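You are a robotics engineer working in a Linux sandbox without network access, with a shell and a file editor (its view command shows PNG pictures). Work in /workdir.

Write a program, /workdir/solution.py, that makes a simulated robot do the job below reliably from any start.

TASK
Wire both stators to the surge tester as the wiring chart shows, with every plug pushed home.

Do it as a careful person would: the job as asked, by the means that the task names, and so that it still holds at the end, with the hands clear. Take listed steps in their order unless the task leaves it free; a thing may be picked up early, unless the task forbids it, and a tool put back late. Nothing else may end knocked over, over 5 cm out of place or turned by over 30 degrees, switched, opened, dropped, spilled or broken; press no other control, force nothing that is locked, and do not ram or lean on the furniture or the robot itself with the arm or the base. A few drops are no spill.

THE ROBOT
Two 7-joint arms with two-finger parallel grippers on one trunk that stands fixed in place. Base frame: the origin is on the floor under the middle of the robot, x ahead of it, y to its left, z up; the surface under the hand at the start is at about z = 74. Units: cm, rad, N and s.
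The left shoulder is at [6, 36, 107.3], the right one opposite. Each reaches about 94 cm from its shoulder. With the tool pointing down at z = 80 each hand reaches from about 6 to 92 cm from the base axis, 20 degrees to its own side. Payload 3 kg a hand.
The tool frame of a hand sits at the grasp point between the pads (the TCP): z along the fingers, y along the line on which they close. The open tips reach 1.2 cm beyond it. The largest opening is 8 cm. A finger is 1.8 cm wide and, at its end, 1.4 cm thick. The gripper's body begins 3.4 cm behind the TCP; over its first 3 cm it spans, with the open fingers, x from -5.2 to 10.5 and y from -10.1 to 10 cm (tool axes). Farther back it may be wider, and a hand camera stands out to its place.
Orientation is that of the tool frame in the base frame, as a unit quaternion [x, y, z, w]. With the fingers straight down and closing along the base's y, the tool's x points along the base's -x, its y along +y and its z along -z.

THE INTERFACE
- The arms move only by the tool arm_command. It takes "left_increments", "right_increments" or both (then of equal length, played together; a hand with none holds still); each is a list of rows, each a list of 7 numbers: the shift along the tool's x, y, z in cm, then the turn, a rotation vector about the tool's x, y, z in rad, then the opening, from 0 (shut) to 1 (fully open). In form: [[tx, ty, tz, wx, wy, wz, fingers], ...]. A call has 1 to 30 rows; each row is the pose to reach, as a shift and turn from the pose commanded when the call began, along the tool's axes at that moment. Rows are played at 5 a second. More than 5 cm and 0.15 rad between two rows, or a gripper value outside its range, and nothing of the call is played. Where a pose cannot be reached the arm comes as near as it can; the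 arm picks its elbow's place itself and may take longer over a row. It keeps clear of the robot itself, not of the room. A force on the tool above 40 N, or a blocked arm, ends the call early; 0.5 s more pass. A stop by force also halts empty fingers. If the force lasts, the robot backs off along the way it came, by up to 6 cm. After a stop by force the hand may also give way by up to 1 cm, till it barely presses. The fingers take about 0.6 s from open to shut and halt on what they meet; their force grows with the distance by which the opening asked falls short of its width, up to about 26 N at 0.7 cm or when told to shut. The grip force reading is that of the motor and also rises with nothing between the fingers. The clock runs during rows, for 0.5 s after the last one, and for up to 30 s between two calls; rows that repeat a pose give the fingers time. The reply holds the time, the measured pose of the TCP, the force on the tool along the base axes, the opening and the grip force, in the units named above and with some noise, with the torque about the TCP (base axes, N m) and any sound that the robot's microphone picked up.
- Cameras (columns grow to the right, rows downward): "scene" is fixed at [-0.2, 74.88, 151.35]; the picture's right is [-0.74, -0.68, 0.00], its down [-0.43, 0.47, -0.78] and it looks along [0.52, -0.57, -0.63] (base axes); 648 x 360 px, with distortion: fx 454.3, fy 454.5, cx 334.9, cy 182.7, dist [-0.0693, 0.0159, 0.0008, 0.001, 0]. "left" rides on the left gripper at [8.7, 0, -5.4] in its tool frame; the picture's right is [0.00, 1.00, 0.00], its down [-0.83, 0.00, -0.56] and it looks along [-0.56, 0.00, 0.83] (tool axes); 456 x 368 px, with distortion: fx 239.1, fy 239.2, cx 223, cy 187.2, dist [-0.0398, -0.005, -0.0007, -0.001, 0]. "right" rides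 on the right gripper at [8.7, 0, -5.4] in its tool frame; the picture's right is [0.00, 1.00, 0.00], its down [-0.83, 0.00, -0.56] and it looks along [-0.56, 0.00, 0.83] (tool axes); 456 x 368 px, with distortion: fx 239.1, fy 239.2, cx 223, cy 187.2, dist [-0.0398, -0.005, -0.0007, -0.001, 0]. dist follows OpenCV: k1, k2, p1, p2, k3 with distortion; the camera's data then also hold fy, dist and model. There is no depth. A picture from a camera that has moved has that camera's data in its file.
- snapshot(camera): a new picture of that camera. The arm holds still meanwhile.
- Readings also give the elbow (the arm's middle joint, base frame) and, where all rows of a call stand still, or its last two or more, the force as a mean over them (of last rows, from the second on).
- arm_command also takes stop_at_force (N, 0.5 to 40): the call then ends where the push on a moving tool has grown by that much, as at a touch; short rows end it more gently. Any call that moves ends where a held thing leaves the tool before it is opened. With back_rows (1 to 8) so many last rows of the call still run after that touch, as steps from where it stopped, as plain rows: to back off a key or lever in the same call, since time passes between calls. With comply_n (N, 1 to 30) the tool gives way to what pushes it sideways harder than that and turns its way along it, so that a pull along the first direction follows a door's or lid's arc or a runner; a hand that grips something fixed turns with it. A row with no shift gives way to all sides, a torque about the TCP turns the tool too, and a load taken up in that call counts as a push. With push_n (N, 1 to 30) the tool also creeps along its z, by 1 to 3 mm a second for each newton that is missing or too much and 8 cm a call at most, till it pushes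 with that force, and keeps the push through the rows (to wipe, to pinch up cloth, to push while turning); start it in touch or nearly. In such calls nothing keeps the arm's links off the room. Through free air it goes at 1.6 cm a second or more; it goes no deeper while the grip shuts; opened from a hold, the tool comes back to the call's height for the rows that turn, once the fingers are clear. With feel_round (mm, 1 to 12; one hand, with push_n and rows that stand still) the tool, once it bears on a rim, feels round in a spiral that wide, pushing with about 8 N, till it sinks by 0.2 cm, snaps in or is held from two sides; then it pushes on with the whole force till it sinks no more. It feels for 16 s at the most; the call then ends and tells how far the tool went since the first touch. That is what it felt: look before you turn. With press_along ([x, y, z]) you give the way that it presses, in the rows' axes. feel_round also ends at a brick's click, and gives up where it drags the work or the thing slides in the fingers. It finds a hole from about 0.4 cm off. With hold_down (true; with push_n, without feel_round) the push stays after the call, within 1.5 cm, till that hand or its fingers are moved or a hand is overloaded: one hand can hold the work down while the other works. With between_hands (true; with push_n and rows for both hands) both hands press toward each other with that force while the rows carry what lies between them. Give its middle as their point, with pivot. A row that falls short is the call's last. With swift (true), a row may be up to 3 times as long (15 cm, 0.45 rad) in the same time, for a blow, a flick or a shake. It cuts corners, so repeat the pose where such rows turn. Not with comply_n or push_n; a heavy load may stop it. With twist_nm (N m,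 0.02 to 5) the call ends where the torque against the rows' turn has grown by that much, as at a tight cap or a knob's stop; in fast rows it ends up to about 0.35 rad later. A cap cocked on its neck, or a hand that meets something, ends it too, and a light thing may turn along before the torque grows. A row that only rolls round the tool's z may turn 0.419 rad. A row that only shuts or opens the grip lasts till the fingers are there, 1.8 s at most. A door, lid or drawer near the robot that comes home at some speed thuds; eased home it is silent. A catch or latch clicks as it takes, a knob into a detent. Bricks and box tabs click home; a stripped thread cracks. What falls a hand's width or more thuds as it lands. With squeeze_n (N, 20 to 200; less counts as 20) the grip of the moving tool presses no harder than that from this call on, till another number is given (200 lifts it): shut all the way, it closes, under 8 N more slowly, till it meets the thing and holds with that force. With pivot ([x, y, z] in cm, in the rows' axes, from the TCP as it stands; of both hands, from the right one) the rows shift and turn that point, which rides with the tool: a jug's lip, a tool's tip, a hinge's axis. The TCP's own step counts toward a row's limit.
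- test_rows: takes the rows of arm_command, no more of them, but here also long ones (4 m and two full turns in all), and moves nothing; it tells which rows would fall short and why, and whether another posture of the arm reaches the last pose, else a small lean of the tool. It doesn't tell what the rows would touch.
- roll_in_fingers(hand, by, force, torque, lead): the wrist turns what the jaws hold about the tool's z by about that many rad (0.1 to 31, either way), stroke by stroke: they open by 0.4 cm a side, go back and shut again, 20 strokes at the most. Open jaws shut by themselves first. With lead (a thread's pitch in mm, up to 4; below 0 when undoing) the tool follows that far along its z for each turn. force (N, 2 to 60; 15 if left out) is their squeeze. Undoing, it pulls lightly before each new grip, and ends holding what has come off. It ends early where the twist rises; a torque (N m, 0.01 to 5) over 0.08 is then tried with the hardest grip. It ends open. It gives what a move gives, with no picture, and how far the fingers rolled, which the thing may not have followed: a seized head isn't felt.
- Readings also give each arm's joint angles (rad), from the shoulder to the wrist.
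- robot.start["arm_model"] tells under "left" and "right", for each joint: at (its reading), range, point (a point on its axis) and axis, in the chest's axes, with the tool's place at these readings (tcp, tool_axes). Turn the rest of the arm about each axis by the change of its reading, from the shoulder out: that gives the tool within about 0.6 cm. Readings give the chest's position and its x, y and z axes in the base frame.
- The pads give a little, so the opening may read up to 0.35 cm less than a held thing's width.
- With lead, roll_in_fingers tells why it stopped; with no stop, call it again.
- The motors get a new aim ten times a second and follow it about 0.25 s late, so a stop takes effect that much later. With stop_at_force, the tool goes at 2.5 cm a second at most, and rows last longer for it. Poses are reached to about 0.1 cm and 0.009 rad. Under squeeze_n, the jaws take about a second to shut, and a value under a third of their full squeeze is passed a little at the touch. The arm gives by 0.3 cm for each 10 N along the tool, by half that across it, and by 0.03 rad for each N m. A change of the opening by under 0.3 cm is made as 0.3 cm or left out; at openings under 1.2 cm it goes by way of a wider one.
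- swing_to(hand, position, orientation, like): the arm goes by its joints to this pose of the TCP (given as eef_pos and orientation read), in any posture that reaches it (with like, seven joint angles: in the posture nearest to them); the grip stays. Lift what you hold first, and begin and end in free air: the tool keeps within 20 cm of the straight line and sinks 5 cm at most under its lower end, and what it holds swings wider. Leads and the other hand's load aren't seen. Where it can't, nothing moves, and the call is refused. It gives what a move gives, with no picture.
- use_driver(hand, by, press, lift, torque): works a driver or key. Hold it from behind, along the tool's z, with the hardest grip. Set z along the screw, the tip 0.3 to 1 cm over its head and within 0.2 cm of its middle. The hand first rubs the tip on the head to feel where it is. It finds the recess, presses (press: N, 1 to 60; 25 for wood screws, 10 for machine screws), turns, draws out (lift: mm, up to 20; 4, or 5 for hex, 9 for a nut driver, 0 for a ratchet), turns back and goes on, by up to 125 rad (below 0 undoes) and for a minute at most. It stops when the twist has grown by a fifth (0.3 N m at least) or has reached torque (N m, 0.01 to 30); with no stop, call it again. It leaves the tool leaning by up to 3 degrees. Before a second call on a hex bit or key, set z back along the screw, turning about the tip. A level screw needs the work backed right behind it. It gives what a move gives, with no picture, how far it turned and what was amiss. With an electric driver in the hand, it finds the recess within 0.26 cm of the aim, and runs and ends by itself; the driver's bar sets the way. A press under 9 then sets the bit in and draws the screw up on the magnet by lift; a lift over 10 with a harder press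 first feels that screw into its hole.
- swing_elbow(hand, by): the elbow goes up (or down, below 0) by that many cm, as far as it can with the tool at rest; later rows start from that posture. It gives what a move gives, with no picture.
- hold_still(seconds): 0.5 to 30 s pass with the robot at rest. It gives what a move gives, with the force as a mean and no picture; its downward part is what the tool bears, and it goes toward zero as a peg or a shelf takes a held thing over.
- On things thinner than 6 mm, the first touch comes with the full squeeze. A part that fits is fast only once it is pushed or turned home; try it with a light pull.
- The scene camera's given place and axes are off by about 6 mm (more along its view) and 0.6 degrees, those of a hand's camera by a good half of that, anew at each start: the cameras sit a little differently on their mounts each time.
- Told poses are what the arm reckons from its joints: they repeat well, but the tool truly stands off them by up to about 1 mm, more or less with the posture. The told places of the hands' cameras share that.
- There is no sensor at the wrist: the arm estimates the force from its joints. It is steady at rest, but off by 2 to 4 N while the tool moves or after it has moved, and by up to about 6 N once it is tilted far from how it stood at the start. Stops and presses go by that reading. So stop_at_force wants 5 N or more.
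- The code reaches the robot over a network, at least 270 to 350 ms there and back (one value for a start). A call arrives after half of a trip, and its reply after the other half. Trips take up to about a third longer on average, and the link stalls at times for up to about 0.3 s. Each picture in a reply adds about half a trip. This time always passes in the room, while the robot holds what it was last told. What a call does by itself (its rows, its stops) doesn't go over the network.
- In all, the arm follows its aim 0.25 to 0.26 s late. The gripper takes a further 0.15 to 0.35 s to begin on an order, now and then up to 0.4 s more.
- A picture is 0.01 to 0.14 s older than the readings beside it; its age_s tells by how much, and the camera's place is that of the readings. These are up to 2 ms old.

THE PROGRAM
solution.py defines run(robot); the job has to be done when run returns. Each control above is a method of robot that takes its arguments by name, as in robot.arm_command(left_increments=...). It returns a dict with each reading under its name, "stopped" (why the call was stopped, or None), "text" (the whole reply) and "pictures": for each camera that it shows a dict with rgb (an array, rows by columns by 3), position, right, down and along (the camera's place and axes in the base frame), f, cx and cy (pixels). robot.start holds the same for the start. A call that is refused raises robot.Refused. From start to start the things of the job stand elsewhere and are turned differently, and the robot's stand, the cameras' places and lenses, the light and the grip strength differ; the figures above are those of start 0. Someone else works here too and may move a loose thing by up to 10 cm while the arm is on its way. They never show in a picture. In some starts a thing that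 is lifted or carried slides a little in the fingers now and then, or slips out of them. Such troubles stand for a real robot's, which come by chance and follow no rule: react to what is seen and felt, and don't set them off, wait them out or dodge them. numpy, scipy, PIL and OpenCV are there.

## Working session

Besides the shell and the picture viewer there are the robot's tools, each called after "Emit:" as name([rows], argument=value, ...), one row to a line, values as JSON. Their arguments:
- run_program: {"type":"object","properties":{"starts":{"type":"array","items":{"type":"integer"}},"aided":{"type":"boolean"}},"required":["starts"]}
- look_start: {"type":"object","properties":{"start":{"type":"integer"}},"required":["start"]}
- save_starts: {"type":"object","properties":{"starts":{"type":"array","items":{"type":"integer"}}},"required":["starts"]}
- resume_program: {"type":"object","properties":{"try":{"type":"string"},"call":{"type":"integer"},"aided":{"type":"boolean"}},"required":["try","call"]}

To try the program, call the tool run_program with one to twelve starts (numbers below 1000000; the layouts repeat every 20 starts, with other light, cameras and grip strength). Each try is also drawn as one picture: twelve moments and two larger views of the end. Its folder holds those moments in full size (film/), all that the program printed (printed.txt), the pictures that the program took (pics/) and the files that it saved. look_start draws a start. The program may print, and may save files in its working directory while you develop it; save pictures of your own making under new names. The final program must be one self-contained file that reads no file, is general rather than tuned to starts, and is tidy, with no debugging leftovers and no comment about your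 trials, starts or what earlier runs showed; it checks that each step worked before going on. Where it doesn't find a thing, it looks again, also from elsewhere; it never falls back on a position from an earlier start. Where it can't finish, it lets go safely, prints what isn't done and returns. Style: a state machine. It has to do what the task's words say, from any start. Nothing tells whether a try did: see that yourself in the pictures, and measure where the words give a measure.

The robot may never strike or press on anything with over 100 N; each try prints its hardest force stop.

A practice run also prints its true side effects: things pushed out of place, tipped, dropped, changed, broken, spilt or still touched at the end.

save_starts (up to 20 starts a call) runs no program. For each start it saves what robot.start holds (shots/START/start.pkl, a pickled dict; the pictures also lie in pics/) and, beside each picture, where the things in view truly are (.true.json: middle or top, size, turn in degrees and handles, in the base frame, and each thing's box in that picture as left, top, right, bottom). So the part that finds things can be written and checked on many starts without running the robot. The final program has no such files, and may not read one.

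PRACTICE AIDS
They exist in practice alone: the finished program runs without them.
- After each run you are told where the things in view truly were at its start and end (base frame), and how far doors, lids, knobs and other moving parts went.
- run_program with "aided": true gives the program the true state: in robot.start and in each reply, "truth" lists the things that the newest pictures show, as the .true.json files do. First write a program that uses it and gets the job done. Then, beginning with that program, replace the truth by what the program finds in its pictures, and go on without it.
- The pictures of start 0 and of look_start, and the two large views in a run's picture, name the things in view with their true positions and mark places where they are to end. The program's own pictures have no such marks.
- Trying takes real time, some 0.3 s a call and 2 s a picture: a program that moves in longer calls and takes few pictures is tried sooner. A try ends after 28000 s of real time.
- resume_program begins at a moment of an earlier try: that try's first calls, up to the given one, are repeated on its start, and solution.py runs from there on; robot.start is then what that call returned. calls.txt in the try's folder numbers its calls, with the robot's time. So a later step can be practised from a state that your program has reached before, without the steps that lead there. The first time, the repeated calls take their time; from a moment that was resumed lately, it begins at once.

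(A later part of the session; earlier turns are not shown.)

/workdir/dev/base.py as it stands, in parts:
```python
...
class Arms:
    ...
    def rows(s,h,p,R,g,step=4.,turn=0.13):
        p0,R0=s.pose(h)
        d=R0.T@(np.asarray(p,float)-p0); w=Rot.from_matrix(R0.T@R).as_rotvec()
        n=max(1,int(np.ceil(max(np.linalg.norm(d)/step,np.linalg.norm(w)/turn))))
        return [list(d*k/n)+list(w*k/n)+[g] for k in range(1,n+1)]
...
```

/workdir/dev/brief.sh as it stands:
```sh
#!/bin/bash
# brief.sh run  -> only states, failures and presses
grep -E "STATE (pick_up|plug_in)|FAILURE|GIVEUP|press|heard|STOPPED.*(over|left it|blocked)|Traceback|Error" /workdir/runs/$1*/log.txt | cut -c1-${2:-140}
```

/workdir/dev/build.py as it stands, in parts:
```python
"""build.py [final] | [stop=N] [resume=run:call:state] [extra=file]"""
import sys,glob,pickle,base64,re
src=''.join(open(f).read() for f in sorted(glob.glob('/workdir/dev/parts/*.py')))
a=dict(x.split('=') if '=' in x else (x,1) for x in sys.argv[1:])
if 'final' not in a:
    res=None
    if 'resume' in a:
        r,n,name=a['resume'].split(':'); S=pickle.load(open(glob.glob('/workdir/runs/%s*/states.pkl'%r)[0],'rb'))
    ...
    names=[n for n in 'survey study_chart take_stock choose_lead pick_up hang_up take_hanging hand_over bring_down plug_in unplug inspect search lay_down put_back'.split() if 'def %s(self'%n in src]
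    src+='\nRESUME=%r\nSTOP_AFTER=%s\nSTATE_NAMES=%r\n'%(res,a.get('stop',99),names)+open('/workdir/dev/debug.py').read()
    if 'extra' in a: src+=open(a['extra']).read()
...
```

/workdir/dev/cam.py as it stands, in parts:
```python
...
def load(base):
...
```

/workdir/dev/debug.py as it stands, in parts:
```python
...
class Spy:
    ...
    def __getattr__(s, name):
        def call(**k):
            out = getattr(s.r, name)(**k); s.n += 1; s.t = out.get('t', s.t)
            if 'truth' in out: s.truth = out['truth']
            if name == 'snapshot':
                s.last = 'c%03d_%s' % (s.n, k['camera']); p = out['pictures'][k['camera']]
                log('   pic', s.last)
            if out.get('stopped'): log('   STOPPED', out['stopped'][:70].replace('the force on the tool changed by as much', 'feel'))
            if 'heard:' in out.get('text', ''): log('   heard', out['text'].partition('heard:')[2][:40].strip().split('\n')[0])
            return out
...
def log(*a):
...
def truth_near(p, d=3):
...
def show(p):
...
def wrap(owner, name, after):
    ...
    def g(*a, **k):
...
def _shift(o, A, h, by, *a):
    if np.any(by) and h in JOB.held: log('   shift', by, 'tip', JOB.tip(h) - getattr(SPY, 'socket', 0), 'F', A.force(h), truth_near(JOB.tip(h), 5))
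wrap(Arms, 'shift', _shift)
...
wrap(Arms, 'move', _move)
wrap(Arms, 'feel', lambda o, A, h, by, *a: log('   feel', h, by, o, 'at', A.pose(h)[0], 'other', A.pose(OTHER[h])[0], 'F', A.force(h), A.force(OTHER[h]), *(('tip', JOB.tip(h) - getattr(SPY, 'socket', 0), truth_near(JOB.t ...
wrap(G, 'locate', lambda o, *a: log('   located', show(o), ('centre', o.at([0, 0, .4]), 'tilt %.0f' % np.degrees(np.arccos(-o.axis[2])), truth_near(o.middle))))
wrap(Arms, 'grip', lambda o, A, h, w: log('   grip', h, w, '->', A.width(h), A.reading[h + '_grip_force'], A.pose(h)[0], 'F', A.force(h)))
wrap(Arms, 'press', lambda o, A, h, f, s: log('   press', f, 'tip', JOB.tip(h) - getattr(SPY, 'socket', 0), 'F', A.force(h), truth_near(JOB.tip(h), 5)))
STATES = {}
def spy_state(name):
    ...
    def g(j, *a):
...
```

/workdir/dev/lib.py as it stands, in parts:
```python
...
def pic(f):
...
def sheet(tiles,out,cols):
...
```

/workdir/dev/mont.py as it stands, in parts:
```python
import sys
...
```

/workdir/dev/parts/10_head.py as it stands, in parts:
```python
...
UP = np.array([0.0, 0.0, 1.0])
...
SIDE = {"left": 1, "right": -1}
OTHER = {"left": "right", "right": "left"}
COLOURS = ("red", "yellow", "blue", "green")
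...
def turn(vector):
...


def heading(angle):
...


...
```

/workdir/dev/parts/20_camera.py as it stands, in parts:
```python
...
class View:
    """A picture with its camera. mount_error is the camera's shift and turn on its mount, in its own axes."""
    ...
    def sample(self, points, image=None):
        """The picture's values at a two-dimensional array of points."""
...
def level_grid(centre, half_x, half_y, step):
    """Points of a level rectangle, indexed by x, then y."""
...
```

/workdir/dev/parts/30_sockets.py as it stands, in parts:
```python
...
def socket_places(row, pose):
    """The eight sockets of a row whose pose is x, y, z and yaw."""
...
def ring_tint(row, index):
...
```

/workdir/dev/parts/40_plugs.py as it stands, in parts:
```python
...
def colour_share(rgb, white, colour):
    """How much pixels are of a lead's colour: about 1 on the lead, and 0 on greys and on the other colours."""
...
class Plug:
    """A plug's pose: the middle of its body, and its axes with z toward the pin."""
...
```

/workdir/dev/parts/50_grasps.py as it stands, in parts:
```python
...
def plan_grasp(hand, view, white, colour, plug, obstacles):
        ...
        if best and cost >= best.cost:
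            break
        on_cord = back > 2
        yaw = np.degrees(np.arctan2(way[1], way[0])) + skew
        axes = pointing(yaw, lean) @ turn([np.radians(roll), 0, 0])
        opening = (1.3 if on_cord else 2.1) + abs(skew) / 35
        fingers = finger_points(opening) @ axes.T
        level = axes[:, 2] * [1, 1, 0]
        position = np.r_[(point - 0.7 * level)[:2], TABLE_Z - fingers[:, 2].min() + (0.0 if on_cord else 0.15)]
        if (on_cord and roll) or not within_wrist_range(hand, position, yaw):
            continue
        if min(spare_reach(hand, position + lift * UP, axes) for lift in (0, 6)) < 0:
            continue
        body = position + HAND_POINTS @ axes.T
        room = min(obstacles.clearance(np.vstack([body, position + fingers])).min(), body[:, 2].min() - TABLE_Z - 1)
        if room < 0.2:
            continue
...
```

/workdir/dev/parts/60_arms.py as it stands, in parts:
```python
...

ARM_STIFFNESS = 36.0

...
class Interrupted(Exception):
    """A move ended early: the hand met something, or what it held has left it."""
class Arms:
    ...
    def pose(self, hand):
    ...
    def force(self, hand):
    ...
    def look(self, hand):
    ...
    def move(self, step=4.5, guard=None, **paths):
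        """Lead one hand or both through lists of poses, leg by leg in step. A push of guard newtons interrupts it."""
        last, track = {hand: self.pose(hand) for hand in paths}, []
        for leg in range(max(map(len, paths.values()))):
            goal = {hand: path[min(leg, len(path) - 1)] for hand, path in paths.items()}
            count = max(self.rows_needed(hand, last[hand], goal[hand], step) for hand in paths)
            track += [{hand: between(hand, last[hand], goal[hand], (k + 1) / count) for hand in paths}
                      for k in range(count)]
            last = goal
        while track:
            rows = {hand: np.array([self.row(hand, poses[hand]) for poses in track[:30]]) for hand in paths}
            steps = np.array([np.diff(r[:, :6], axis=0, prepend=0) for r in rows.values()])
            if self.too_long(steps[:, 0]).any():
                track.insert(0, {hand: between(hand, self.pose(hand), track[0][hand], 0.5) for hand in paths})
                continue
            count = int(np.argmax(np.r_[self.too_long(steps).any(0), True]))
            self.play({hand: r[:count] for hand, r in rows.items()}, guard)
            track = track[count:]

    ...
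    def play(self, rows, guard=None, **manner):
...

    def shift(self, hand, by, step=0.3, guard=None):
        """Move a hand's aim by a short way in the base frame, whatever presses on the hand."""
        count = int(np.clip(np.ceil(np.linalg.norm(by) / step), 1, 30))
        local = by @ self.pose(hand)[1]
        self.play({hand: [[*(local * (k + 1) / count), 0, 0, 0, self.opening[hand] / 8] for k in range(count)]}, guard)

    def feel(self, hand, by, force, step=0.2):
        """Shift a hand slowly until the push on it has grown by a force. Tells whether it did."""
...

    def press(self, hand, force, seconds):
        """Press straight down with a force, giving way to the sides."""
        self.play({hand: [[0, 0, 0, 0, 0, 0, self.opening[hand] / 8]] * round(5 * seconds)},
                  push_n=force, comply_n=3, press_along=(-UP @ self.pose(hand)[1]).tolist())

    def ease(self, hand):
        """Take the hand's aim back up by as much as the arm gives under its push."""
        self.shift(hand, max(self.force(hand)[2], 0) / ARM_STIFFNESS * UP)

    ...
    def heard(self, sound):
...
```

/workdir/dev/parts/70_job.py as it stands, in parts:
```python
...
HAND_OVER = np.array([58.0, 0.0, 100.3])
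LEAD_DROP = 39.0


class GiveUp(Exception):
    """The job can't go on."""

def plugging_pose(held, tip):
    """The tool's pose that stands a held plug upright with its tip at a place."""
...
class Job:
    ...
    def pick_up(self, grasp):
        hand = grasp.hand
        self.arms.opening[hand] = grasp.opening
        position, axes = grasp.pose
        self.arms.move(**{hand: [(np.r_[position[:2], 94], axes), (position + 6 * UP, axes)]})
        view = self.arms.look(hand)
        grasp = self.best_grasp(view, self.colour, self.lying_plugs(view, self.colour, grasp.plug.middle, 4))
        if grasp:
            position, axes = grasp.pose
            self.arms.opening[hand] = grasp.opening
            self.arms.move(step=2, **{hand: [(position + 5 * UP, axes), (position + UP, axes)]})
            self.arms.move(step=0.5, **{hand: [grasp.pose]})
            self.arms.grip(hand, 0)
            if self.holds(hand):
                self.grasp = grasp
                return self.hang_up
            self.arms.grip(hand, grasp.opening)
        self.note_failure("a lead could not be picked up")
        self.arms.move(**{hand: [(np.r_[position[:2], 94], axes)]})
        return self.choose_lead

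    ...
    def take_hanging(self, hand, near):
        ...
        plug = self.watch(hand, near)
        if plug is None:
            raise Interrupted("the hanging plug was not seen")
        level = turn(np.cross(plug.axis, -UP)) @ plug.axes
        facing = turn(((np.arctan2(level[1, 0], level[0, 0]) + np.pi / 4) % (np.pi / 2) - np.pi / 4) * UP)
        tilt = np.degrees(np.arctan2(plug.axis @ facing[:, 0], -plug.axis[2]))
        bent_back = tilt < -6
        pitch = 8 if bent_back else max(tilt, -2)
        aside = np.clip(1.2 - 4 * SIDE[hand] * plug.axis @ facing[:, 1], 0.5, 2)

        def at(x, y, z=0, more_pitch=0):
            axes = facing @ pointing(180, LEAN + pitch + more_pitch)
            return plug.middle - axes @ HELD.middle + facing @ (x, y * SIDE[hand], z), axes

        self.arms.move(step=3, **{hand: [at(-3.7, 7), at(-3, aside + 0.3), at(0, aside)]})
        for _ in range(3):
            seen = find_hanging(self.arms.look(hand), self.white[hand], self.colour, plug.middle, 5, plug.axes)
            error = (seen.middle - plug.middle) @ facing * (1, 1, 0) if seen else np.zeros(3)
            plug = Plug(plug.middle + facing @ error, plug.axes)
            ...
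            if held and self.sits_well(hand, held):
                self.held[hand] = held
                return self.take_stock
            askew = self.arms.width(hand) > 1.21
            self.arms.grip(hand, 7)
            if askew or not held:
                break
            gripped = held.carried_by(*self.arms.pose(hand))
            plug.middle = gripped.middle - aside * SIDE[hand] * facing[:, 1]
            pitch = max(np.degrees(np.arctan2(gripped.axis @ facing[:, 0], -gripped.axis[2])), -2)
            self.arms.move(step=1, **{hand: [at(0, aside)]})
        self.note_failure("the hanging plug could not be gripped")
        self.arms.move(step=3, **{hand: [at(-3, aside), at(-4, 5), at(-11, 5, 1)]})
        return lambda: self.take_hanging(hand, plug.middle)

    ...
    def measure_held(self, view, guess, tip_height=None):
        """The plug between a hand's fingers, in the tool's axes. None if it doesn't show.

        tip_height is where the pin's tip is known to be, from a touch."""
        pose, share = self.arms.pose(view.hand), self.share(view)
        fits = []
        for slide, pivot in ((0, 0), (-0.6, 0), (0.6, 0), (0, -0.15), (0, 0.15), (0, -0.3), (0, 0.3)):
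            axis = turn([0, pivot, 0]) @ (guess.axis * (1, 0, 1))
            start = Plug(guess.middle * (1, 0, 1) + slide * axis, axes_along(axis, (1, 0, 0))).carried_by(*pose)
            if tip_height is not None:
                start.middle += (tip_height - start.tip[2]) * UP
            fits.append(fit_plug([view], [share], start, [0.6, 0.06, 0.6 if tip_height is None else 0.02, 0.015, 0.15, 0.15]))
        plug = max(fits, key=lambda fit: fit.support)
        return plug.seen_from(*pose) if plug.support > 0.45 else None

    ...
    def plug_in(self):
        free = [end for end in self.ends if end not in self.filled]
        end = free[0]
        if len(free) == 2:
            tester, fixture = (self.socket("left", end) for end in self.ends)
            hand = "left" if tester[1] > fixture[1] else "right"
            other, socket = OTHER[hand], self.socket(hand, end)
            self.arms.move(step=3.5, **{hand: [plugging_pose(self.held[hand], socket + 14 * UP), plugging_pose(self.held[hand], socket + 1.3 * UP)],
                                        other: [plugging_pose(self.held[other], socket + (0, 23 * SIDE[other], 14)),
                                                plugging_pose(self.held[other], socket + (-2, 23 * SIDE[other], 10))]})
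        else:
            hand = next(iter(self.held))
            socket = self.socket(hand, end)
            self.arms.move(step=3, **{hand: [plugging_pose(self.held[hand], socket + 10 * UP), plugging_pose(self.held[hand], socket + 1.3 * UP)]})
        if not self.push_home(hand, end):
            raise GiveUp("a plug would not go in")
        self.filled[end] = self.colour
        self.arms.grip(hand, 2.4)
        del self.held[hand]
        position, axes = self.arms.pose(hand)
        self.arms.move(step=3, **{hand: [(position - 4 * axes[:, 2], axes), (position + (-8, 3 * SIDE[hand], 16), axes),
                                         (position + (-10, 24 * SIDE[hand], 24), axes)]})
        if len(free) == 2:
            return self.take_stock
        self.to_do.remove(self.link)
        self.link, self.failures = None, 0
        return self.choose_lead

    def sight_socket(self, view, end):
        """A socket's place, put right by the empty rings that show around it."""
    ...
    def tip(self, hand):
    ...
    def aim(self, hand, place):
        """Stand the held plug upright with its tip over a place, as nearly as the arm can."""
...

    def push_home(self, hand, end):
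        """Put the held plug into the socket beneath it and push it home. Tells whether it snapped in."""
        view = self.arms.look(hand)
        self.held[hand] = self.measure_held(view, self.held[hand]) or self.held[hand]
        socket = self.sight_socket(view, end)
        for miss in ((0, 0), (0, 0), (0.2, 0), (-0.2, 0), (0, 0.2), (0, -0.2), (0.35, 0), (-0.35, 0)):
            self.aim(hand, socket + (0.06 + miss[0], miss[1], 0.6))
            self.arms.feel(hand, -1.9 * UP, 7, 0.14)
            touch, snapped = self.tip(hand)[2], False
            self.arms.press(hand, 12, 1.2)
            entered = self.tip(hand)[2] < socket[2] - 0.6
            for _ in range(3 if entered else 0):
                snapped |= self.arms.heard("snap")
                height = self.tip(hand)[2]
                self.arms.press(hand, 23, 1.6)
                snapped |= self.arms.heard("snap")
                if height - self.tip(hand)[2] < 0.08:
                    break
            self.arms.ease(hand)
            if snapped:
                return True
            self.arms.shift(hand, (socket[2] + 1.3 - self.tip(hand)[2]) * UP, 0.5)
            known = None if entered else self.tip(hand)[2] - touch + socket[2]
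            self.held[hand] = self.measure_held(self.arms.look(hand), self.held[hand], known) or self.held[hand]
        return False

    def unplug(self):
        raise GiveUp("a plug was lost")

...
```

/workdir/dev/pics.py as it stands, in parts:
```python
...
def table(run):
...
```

View /tmp/m.png

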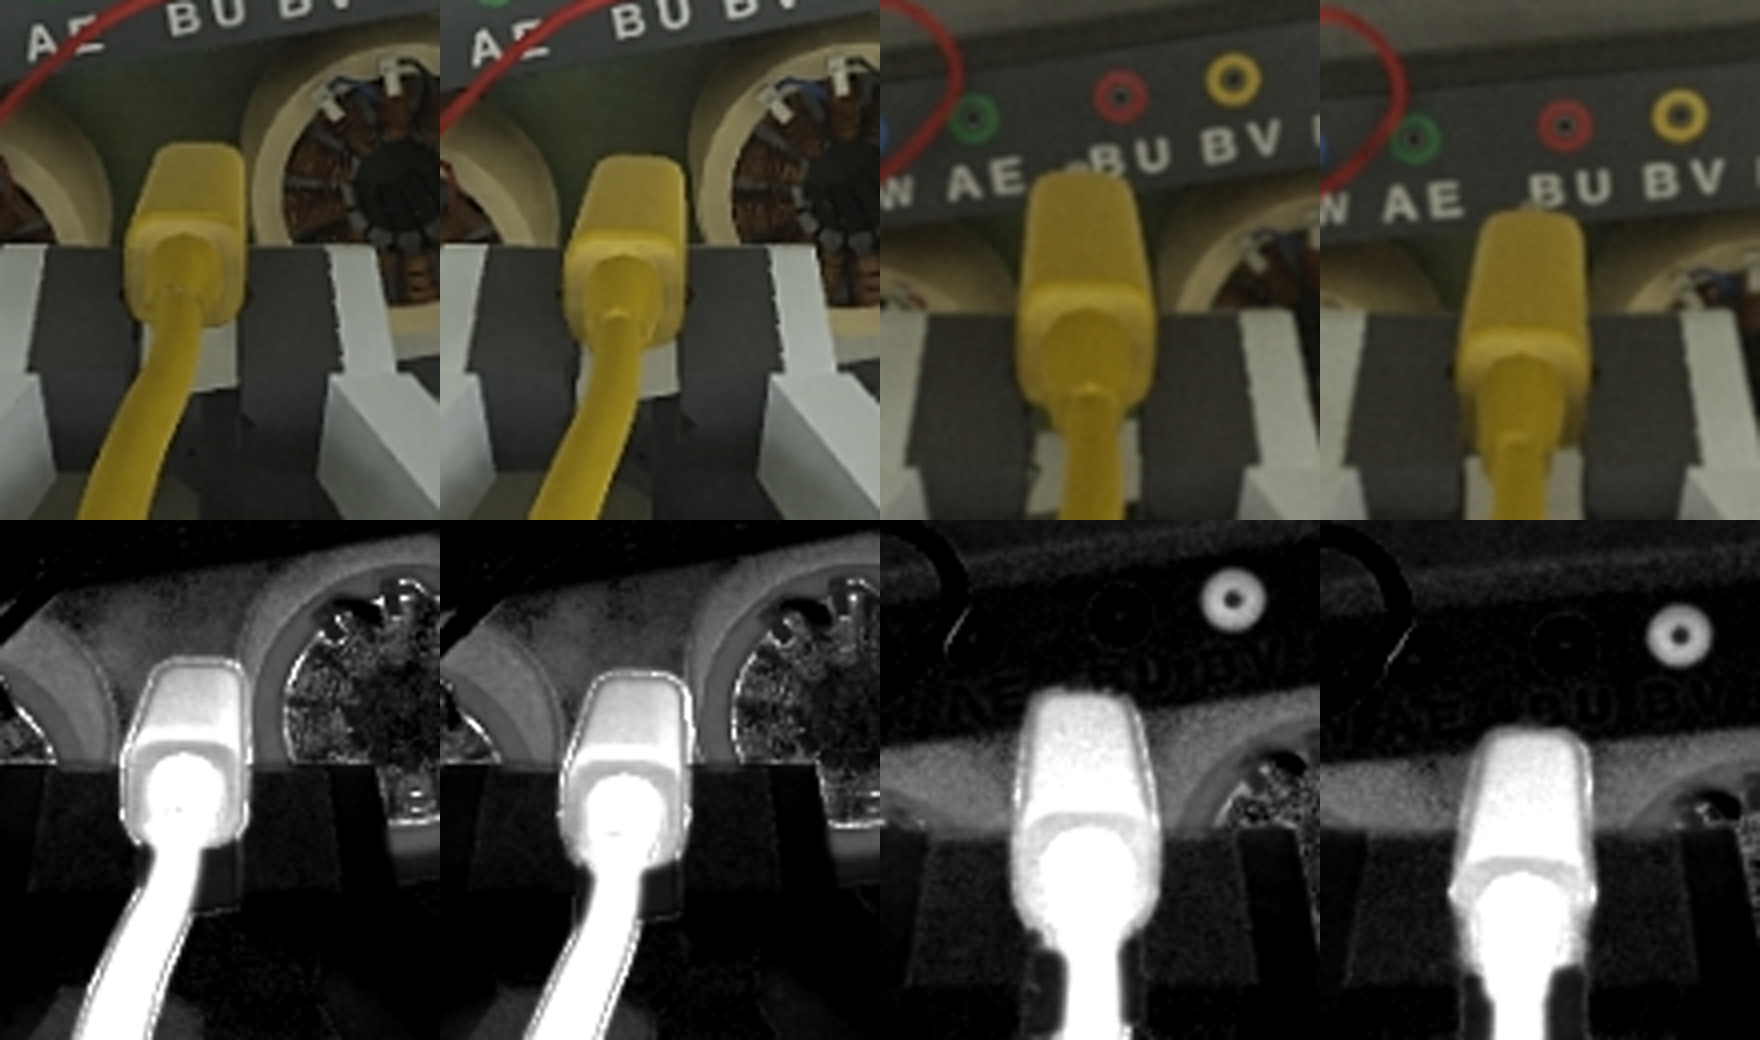

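```bash
cd /workdir; cat > /tmp/t2.py <<'E'
import re,glob,sys,numpy as np
for f in sorted(glob.glob('runs/01[35]_*/log.txt')):
    loc=None
    for l in open(f):
        if 'located' in l: loc=l; hang=None
        elif 'hanging' in l and loc and 'STATE' not in l: hang=l
        elif ' held ' in l and loc:
            v=lambda s:np.array(s.replace(',',' ').split(),float)
            m=re.search(r'located \[(.*?)\] ax\[(.*?)\] s([\d.]+)',loc); ax=v(m[2])
            h=re.search(r'held (\w+) \[(.*?)\] ax\[(.*?)\] s([\d.]+) w ([\d.]+)',l)
            tr=lambda s:(lambda t:v(t[1]) if t else np.full(3,np.nan))(re.search(r'\(\[([^\]]*)\], \d+\)\)',s or ''))
            if abs(ax[1])>0.25:
                print(f[5:15],l.split()[0],'ax',ax,'moved by approach',(tr(hang)-tr(loc)).round(1),'by grip',(tr(l)-tr(hang)).round(1), h and (h[1],v(h[2])[[0,2]],v(h[3])[0],h[4],h[5]))
            loc=None
E
python3 /tmp/t2.py
```

```text
013_start0 68 ax [-0.12  0.4  -0.91] moved by approach [ 0.  -0.1  0. ] by grip [ 0.1  0.5 -0.4] ('left', array([-0.19,  1.21]), np.float64(-0.45), '0.80', '1.13')
013_start0 121 ax [ 0.15 -0.38 -0.91] moved by approach [-0.1  0.  -0.1] by grip [ 0.2 -0.4 -0.2] ('right', array([-0.22,  1.12]), np.float64(-0.35), '0.86', '1.13')
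013_start0 184 ax [-0.15  0.46 -0.87] moved by approach [0. 0. 0.] by grip [ 0.2  0.5 -0.4] ('left', array([-0.1 ,  1.44]), np.float64(-0.43), '0.71', '1.13')
013_start4 69 ax [-0.13  0.4  -0.91] moved by approach [0.1 0.  0. ] by grip [ 0.4  0.5 -0.2] ('left', array([-0.05,  1.32]), np.float64(-0.41), '0.83', '1.13')
013_start5 66 ax [ 0.16 -0.37 -0.92] moved by approach [-0.1  0.1 -0.1] by grip [ 0.4 -0.4 -0.2] ('right', array([-0.11,  1.17]), np.float64(-0.35), '0.90', '1.13')
013_start9 91 ax [-0.15  0.43 -0.89] moved by approach [0.3 0.  0. ] by grip [ 0.6  0.6 -0.3] ('left', array([0.53, 1.37]), np.float64(-0.38), '0.79', '1.12')
013_start9 173 ax [-0.15  0.46 -0.87] moved by approach [0.1 0.1 0. ] by grip [ 0.1  0.4 -0.3] ('left', array([0.02, 1.29]), np.float64(-0.39), '0.80', '1.14')
015_start0 69 ax [ 0.07 -0.39 -0.92] moved by approach [0. 0. 0.] by grip [ 0.3 -0.4 -0.5] ('right', array([-0.1 ,  1.33]), np.float64(-0.38), '0.81', '1.13')
015_start0 148 ax [ 0.14  0.35 -0.93] moved by approach [0. 0. 0.] by grip [ 0.2  0.5 -0.2] ('left', array([-0.1 ,  1.08]), np.float64(-0.38), '0.82', '1.13')
015_start0 239 ax [-0.15  0.46 -0.88] moved by approach [0. 0. 0.] by grip [-0.1  0.5 -0.4] ('left', array([-0.17,  1.5 ]), np.float64(-0.4), '0.66', '1.13')
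015_start0 302 ax [ 0.18  0.33 -0.93] moved by approach [nan nan nan] by grip [nan nan nan] ('left', array([-0.24,  1.37]), np.float64(-0.37), '0.67', '1.13')
015_start4 78 ax [-0.13  0.4  -0.91] moved by approach [0. 0. 0.] by grip [ 0.3  0.5 -0.2] ('left', array([-0.19,  1.34]), np.float64(-0.43), '0.78', '1.13')
015_start4 153 ax [-0.11 -0.49 -0.87] moved by approach [nan nan nan] by grip [nan nan nan] None
015_start4 166 ax [-0.1  -0.36 -0.93] moved by approach [ 0.4  0.  -0.1] by grip [ 0.8 -0.4 -0.3] ('right', array([0.75, 1.45]), np.float64(-0.47), '0.60', '1.1')
015_start4 193 ax [-0.1  -0.37 -0.92] moved by approach [ 0.3  0.  -0.1] by grip [ 0.6 -0.5 -0.2] ('right', array([0.35, 1.36]), np.float64(-0.47), '0.50', '1.1')
015_start4 258 ax [-0.11  0.41 -0.9 ] moved by approach [-0.1  0.   0. ] by grip [ 0.1  0.5 -0.2] ('left', array([-0.62,  1.68]), np.float64(-0.36), '0.77', '1.13')
015_start4 332 ax [ 0.18  0.32 -0.93] moved by approach [nan nan nan] by grip [nan nan nan] ('left', array([-0.19,  1.33]), np.float64(-0.45), '0.69', '1.13')
015_start5 66 ax [ 0.08 -0.42 -0.9 ] moved by approach [0.  0.1 0. ] by grip [ 0.7 -0.3 -0.2] ('right', array([0.26, 1.36]), np.float64(-0.34), '0.75', '1.1')
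015_start5 132 ax [-0.12  0.4  -0.91] moved by approach [0.  0.1 0. ] by grip [ 0.   0.3 -0.2] ('left', array([-0.14,  1.18]), np.float64(-0.4), '0.82', '1.13')
015_start5 215 ax [-0.16 -0.48 -0.86] moved by approach [0.4 0.  0. ] by grip [nan nan nan] None
015_start5 228 ax [-0.17 -0.41 -0.9 ] moved by approach [ 0.4  0.  -0.1] by grip [nan nan nan] None
015_start5 272 ax [-0.13 -0.35 -0.93] moved by approach [ 0.1  0.  -0.1] by grip [ 0.1 -0.5 -0.1] ('right', array([-0.03,  1.31]), np.float64(-0.43), '0.64', '1.13')
015_start5 344 ax [-0.16 -0.4  -0.9 ] moved by approach [ 0.1  0.  -0.1] by grip [ 0.4 -0.5 -0.2] ('right', array([0.11, 1.42]), np.float64(-0.44), '0.77', '1.1')
015_start5 431 ax [-0.09  0.47 -0.88] moved by approach [nan nan nan] by grip [nan nan nan] ('left', array([0.64, 1.78]), np.float64(-0.45), '0.84', '1.1')
015_start5 458 ax [-0.1   0.35 -0.93] moved by approach [nan nan nan] by grip [nan nan nan] ('left', array([-0.1 ,  1.15]), np.float64(-0.39), '0.77', '1.13')
015_start5 556 ax [ 0.11 -0.4  -0.91] moved by approach [nan nan nan] by grip [nan nan nan] ('right', array([0.07, 1.27]), np.float64(-0.37), '0.66', '1.1')
015_start5 639 ax [ 0.12  0.44 -0.89] moved by approach [0. 0. 0.] by grip [ 0.3  0.4 -0.4] ('left', array([-0.19,  1.39]), np.float64(-0.31), '0.74', '1.13')
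015_start9 68 ax [-0.09  0.41 -0.91] moved by approach [ 0.  -0.1  0. ] by grip [-0.1  0.5 -0.2] ('left', array([-0.15,  1.22]), np.float64(-0.4), '0.86', '1.14')
015_start9 130 ax [-0.13  0.49 -0.86] moved by approach [ 0.  -0.1  0. ] by grip [ 0.1  0.6 -0.5] ('left', array([-0.22,  1.5 ]), np.float64(-0.42), '0.69', '1.12')
```

```bash
cd /workdir; cat > /tmp/t3.py <<'E'
import pickle,glob
S=pickle.load(open('runs/015_start5/states.pkl','rb'))
r=pickle.loads(S[171,'take_stock'])[4]; print(r['text'][:900])
d=pickle.loads(S[167,'pick_up']); print(d[1][0]['plug'], d[1][0]['opening'], d[0]['rows'])
E
python3 /tmp/t3.py; python3 dev/pics.py 015_start5 /tmp/m.png 4 1.0 167 169 174 176
```

```text
t: 328.2
left_eef_pos: [62.43, 23.57, 100.0]
left_orientation: [0.686, 0.686, 0.172, -0.173]
left_contact_force: [-0.7, -0.3, -2.0]
left_ft_torque: [0.02, -0.2, -0.06]
left_gripper_width: 0.44
left_grip_force: 0.0
left_joint angles: [0.935, 0.311, -0.637, 1.934, -0.314, 1.131, -1.103]
left_elbow: [19.43, 26.02, 135.3]
right_eef_pos: [56.05, -22.62, 75.39]
right_orientation: [0.756, -0.646, -0.08, -0.068]
right_contact_force: [-0.6, -0.7, -1.2]
right_ft_torque: [0.03, -0.07, 0.13]
right_gripper_width: 2.14
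right_grip_force: 0.0
right_joint angles: [-2.197, -0.698, 2.484, 2.194, 1.171, 0.667, -2.363]
right_elbow: [24.9, -18.42, 127.31]
right joints allow a turn about the tool's z of: [4.363, -1.396]
chest position: [-0.01, -0.0, 107.31]
chest axes: [[1.0, 0.0, 0.0], [0.0, 1.0, 0.0], [0.0, 0.0, 1.0]]
stops so far: 1, the hardest at 40 N
stopped in row 3 (right hand): the force on the tool p
{'_cls': 'Plug', 'middle': array([ 55.9742664 , -22.15286455,  74.58516348]), 'axes': array([[ 1.73640769e-01,  9.67418240e-01, -1.84257514e-01],
       [ 3.31869225e-02,  1.81245308e-01,  9.82877798e-01],
       [ 9.84249720e-01, -1.76782596e-01, -6.34059604e-04]]), 'support': np.float64(0.9580222969312773)} 2.1 {'left': {'tester': array([ 6.84275868e+01, -4.30867987e-01,  7.89694617e+01, -4.38741962e-02]), 'fixture': array([ 6.03693298e+01,  5.88343995e-03,  7.99664236e+01, -7.99754535e-04])}, 'right': {'tester': array([ 6.84729181e+01, -4.32691773e-01,  7.90715946e+01, -4.34684053e-02]), 'fixture': array([6.04101945e+01, 2.42109603e-03, 8.00770871e+01, 2.90787981e-04])}}
['/workdir/runs/015_start5/pics/201_right.png', '/workdir/runs/015_start5/pics/203_right.png', '/workdir/runs/015_start5/pics/208_right.png', '/workdir/runs/015_start5/pics/210_right.png']
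```

View /tmp/m.png

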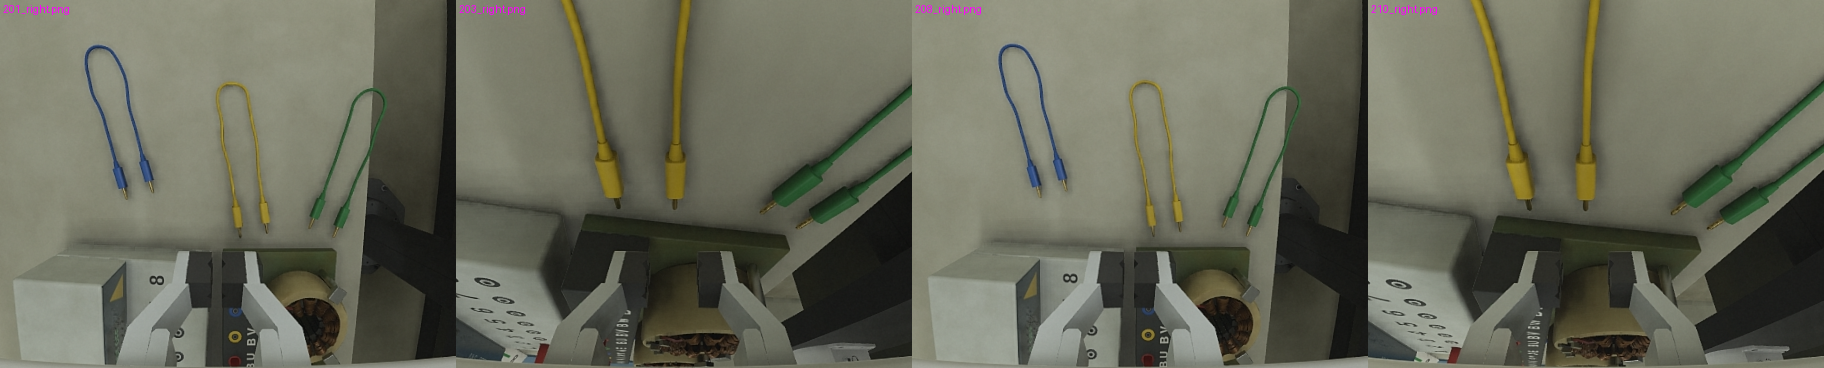

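```bash
cd /workdir; python3 - <<'E'
p='dev/parts/60_arms.py'; s=open(p).read()
s=s.replace("ARM_STIFFNESS = 36.0","ARM_STIFFNESS = 25.0")
s=s.replace('''            last = goal
        while track:''','''            last = goal
        track += track[-1:] * (2 if step > 0.6 else 0)
        while track:''')
a=s.index("    def press(self"); b=s.index("    def ease(self")
s=s[:a]+'''    def press(self, hand, force, seconds=1.6, rocking=None):
        """Press straight down with a force, giving way to the sides or else rocking through a list of shifts."""
        axes = self.pose(hand)[1]
        shifts = np.zeros((round(5 * seconds), 3)) if rocking is None else rocking @ axes
        self.play({hand: [[*shift, 0, 0, 0, self.opening[hand] / 8] for shift in shifts]},
                  push_n=force, press_along=(-UP @ axes).tolist(), **({"comply_n": 3} if rocking is None else {}))

'''+s[b:]
s=s.replace('''    def shift(self, hand, by,''','''    def creep(self, hand, path, force, step=0.5):
        """Lead a hand slowly through poses. Tells whether it got through without meeting that much force."""
        try:
            self.move(step, force, **{hand: path})
        except Interrupted:
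            return False
        return True

    def shift(self, hand, by,''')
open(p,'w').write(s)

p='dev/parts/50_grasps.py'; s=open(p).read()
s=s.replace("(0.0 if on_cord else 0.15)","(0.0 if on_cord else 0.2)")
open(p,'w').write(s)

p='dev/parts/40_plugs.py'; s=open(p).read()
s+='''

def cords_around(view, white, socket, tint):
    """The points just over the deck round a socket at which a cord shows. tint is the colour of the socket's ring."""
    grid = level_grid(socket + 0.2 * UP, 2.6, 2.6, 0.1)
    rgb = cv2.GaussianBlur(view.sample(grid), (0, 0), 0.8)
    off_ring = np.linalg.norm((grid - socket)[..., :2], axis=-1) > 1.15
    shown = np.max([colour_share(rgb + 8, white, colour) * (off_ring | (colour != tint)) for colour in COLOURS], axis=0) > 0.4
    return grid[ndimage.binary_opening(shown, np.ones((2, 2)))]


def distance_to(points, place):
    """The level distance from a place to the nearest of some points."""
    return np.linalg.norm((points - place)[:, :2], axis=1).min(initial=np.inf)
'''
open(p,'w').write(s)

p='dev/parts/70_job.py'; s=open(p).read()
s=s.replace("            self.arms.move(step=0.5, **{hand: [grasp.pose]})\n","            self.arms.creep(hand, [grasp.pose], 10, 0.3)\n")
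s=s.replace('''        aside = np.clip(1.2 - 4 * SIDE[hand] * plug.axis @ facing[:, 1], 0.5, 2)
''','''        aside = np.clip(1.2 - 4 * SIDE[hand] * plug.axis @ facing[:, 1], 0.5, 2)
        sag = min(2 * (plug.axis @ facing[:, 1]) ** 2, 0.5)
''').replace("facing @ (x, y * SIDE[hand], z), axes","facing @ (x, y * SIDE[hand], z - sag), axes")
s=s.replace("plug.middle = gripped.middle - aside * SIDE[hand] * facing[:, 1]","plug.middle = gripped.middle - aside * SIDE[hand] * facing[:, 1] + sag * UP")
s=s.replace("0.6 if tip_height is None else 0.02","0.6 if tip_height is None else 0.002")
s=s.replace("socket + 1.3 * UP)]","socket + HOVER)]")
s=s.replace("LEAD_DROP = 39.0\n","LEAD_DROP = 39.0\nHOVER = np.array([-0.8, 0.0, 2.2])\nHOME_DEPTH = 1.8\nROCKING = np.outer(np.interp(np.arange(1, 19), (0, 5, 14, 18), (0, -0.3, 0.24, 0)), heading(0))\n")
a=s.index('    def push_home(self'); b=s.index('    def unplug(self')
s=s[:a]+'''    def survey_socket(self, hand, end):
        """From just over a socket: its place, and the points round it at which cords show."""
        view = self.arms.look(hand)
        socket = self.sight_socket(view, end)
        return socket, cords_around(view, self.white[hand], socket, ring_tint(*end))

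    def touch_deck(self, hand, socket, cords):
        """Learn how the plug sits in the fingers by touching the deck with its pin, at a free spot by the socket."""
        spots = [socket + 1.4 * heading(angle) for angle in np.radians([0, 35, -35, 70, -70, 180, 145, -145])]
        spots.sort(key=lambda spot: -min(distance_to(cords, spot), 0.7))
        rises = []
        for spot in (spots[0], next(spot for spot in spots if np.linalg.norm(spot - spots[0]) > 1.5)):
            if rises:
                self.arms.shift(hand, UP, 0.5)
            self.arms.move(step=1, **{hand: [plugging_pose(self.held[hand], spot + max(1.0, self.tip(hand)[2] - spot[2] - 1) * UP)]})
            if not self.arms.feel(hand, -2.6 * UP, 6, 0.14):
                raise Interrupted("the pin didn't meet the deck")
            rises.append(self.tip(hand)[2] - socket[2])
            if rises[-1] < 0.22:
                break
        held = self.held[hand]
        slid = Plug(held.middle + min(rises) * held.axis, held.axes)
        seen = self.measure_held(self.arms.look(hand), slid, socket[2] + rises[-1] - min(rises))
        likely = seen and np.linalg.norm(seen.tip - slid.tip) < 0.35
        self.held[hand] = seen if seen and seen.support > (0.55 if likely else 0.72) else slid
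        self.arms.shift(hand, 0.9 * UP, 0.5)

    def sweep(self, hand, end, socket, reach):
        """Push the cords off a socket by leading the pin round it, just over the deck."""
        row, index = end
        facing = turn(self.rows[hand][row][3] * UP)
        left, right = (1.25 if (row, index + step) in self.filled else min(reach, 2.2) for step in (-1, 1))
        angles = np.radians(np.arange(0, 451, 30))
        ring = np.c_[np.cos(angles) * np.where(np.cos(angles) > 0, reach, 1.9),
                     np.sin(angles) * np.where(np.sin(angles) > 0, left, right), 0 * angles] @ facing.T
        self.aim(hand, socket + 0.7 * UP)
        self.aim(hand, socket + 0.14 * UP)
        self.arms.creep(hand, [plugging_pose(self.held[hand], socket + way + 0.14 * UP) for way in (*ring, ring[-1] / 3)], 9, 0.55)
        self.arms.shift(hand, 0.6 * UP, 0.5)

    def insert(self, hand, place):
        """Lower the pin at a place and push. Tells how deep it went and whether it snapped in."""
        self.aim(hand, place + 0.6 * UP)
        self.arms.feel(hand, -1.9 * UP, 7, 0.14)
        self.arms.press(hand, 12, 1.2)
        snapped, depth = self.arms.heard("snap"), place[2] - self.tip(hand)[2]
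        for stroke in range(4 if depth > 0.5 else 0):
            self.arms.press(hand, 23, rocking=ROCKING if stroke in (1, 2) and not snapped else None)
            last, depth = depth, place[2] - self.tip(hand)[2]
            snapped |= self.arms.heard("snap")
            if depth - last < 0.05 and (snapped or stroke):
                break
        self.arms.ease(hand)
        return depth, snapped

    def push_home(self, hand, end):
        """Put the held plug into the socket beneath it and push it home. Tells whether that worked."""
        misses, reach = iter(((0, 0), (-0.22, 0), (0.22, 0), (0, 0.2), (0, -0.2), (-0.42, 0), (0.42, 0), (0, 0))), 0
        miss = (0, 0)
        for attempt in range(8):
            socket, cords = self.survey_socket(hand, end)
            self.touch_deck(hand, socket, cords)
            if reach or distance_to(cords, socket) < 1.25:
                self.sweep(hand, end, socket, max(reach, 2))
            depth, snapped = self.insert(hand, socket + (*miss, 0))
            if snapped and depth > HOME_DEPTH - 0.12:
                return True
            self.arms.shift(hand, (depth + 1.6) * UP, 0.5)
            self.arms.move(step=1, **{hand: [plugging_pose(self.held[hand], socket + HOVER)]})
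            if depth > 0.5:
                reach = min(max(reach + 1, 2.5), 4.5)
            else:
                miss = next(misses)
        return False

'''+s[b:]
open(p,'w').write(s)
p='dev/debug.py'; s=open(p).read()
s=s.replace("lambda o, A, h, f, s: log('   press', f,","lambda o, A, h, f, s=0, rocking=None: log('   press', f, 'rock' if rocking is not None else '',")
s=s.replace("STATES = {}","""wrap(Job, 'survey_socket', lambda o, j, h, e: log('   cords', len(o[1]), 'nearest %.2f' % distance_to(o[1], o[0])))
wrap(Job, 'sweep', lambda o, j, h, e, s, r: log('   swept', r))
wrap(Job, 'insert', lambda o, j, h, p: log('   INSERT', j.link, 'miss', p - SPY.socket, 'depth %.2f' % o[0], o[1], 'F', j.arms.force(h), truth_near(j.tip(h) + 2.9 * UP, 2)))
wrap(Job, 'touch_deck', lambda o, j, h, s, c: log('   touched', show(j.held[h])))
STATES = {}""")
s=s.replace("    if np.any(by) and h in JOB.held: log(","    if False: log(").replace("'other', A.pose(OTHER[h])[0], 'F', A.force(h), A.force(OTHER[h]), ","'F', A.force(h), ")
s=s.replace("if out.get('stopped'): log(","if out.get('stopped') and not (k.get('stop_at_force') in (6, 7) and 'changed by' in out['stopped']): log(")
s=s.replace("[:70].replace('the force on the tool changed by as much', 'feel'))","[:90], k.get('stop_at_force'))")
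open(p,'w').write(s)
E
sed -i 's/FAILURE|GIVEUP|press|heard|STOPPED.\*(over|left it|blocked)/FAILURE|GIVEUP|INSERT|swept|heard [^s]|STOPPED/' dev/brief.sh; cat dev/brief.sh
cat > /tmp/t4.py <<'E'
import sys; sys.path.insert(0,'dev')
from lib import *
from pics import table
import pickle,re
def state(run,n):
    S=pickle.load(open(glob.glob('runs/%s*/states.pkl'%run)[0],'rb')); k=max(k for k in S if k[0]<=n); return pickle.loads(S[k])
tiles=[]
for run in ('015_start0','015_start4','015_start5'):
  T=table(run); seen=set()
  for l in open(glob.glob('runs/%s*/log.txt'%run)[0]):
    m=re.match(r"(\d+) \d+    socket \('(\w+)', (\d)\)",l)
    if not m: continue
    c,row,k=int(m[1]),m[2],int(m[3]); d=state(run,c); f=T[c]; h='left' if 'left' in f else 'right'
    v=View(pic(f),h,d[3][h]); w=d[0]['white'][h]; s=socket_places(row,d[0]['rows'][h][row])[k]
    P=cords_around(v,w,s,ring_tint(row,k)); g=level_grid(s+0.2*UP,2.6,2.6,0.1); im=v.sample(g).astype(np.uint8); im2=im.copy()
    for p in P: i,j=np.round((p-g[0,0])[:2]/0.1).astype(int); im2[i,j]=(255,0,255)
    t=cv2.resize(np.hstack([im[::-1,::-1],im2[::-1,::-1]]),None,fx=2,fy=2); tiles.append(t)
sheet(tiles,'/tmp/m.png',8)
E
python3 /tmp/t4.py
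```

```text
#!/bin/bash
# brief.sh run  -> only states, failures and presses
grep -E "STATE (pick_up|plug_in)|FAILURE|GIVEUP|INSERT|swept|heard [^s]|STOPPED|Traceback|Error" /workdir/runs/$1*/log.txt | cut -c1-${2:-140}
```

View /tmp/m.png

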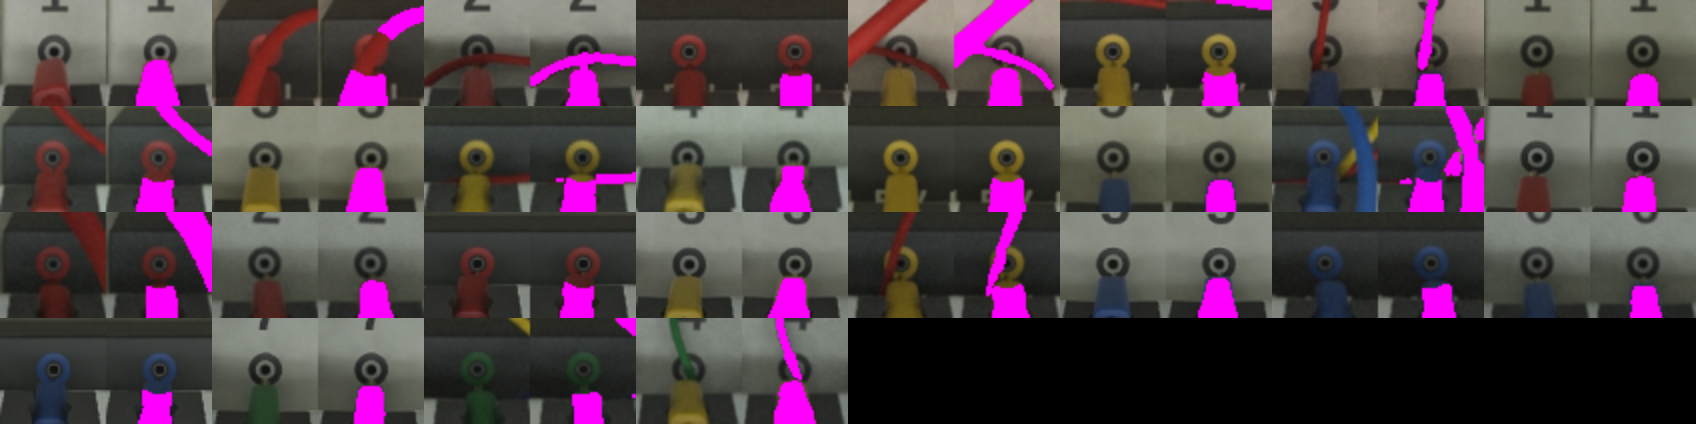

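```bash
cd /workdir; python3 dev/build.py
```

```text
(no output)
```

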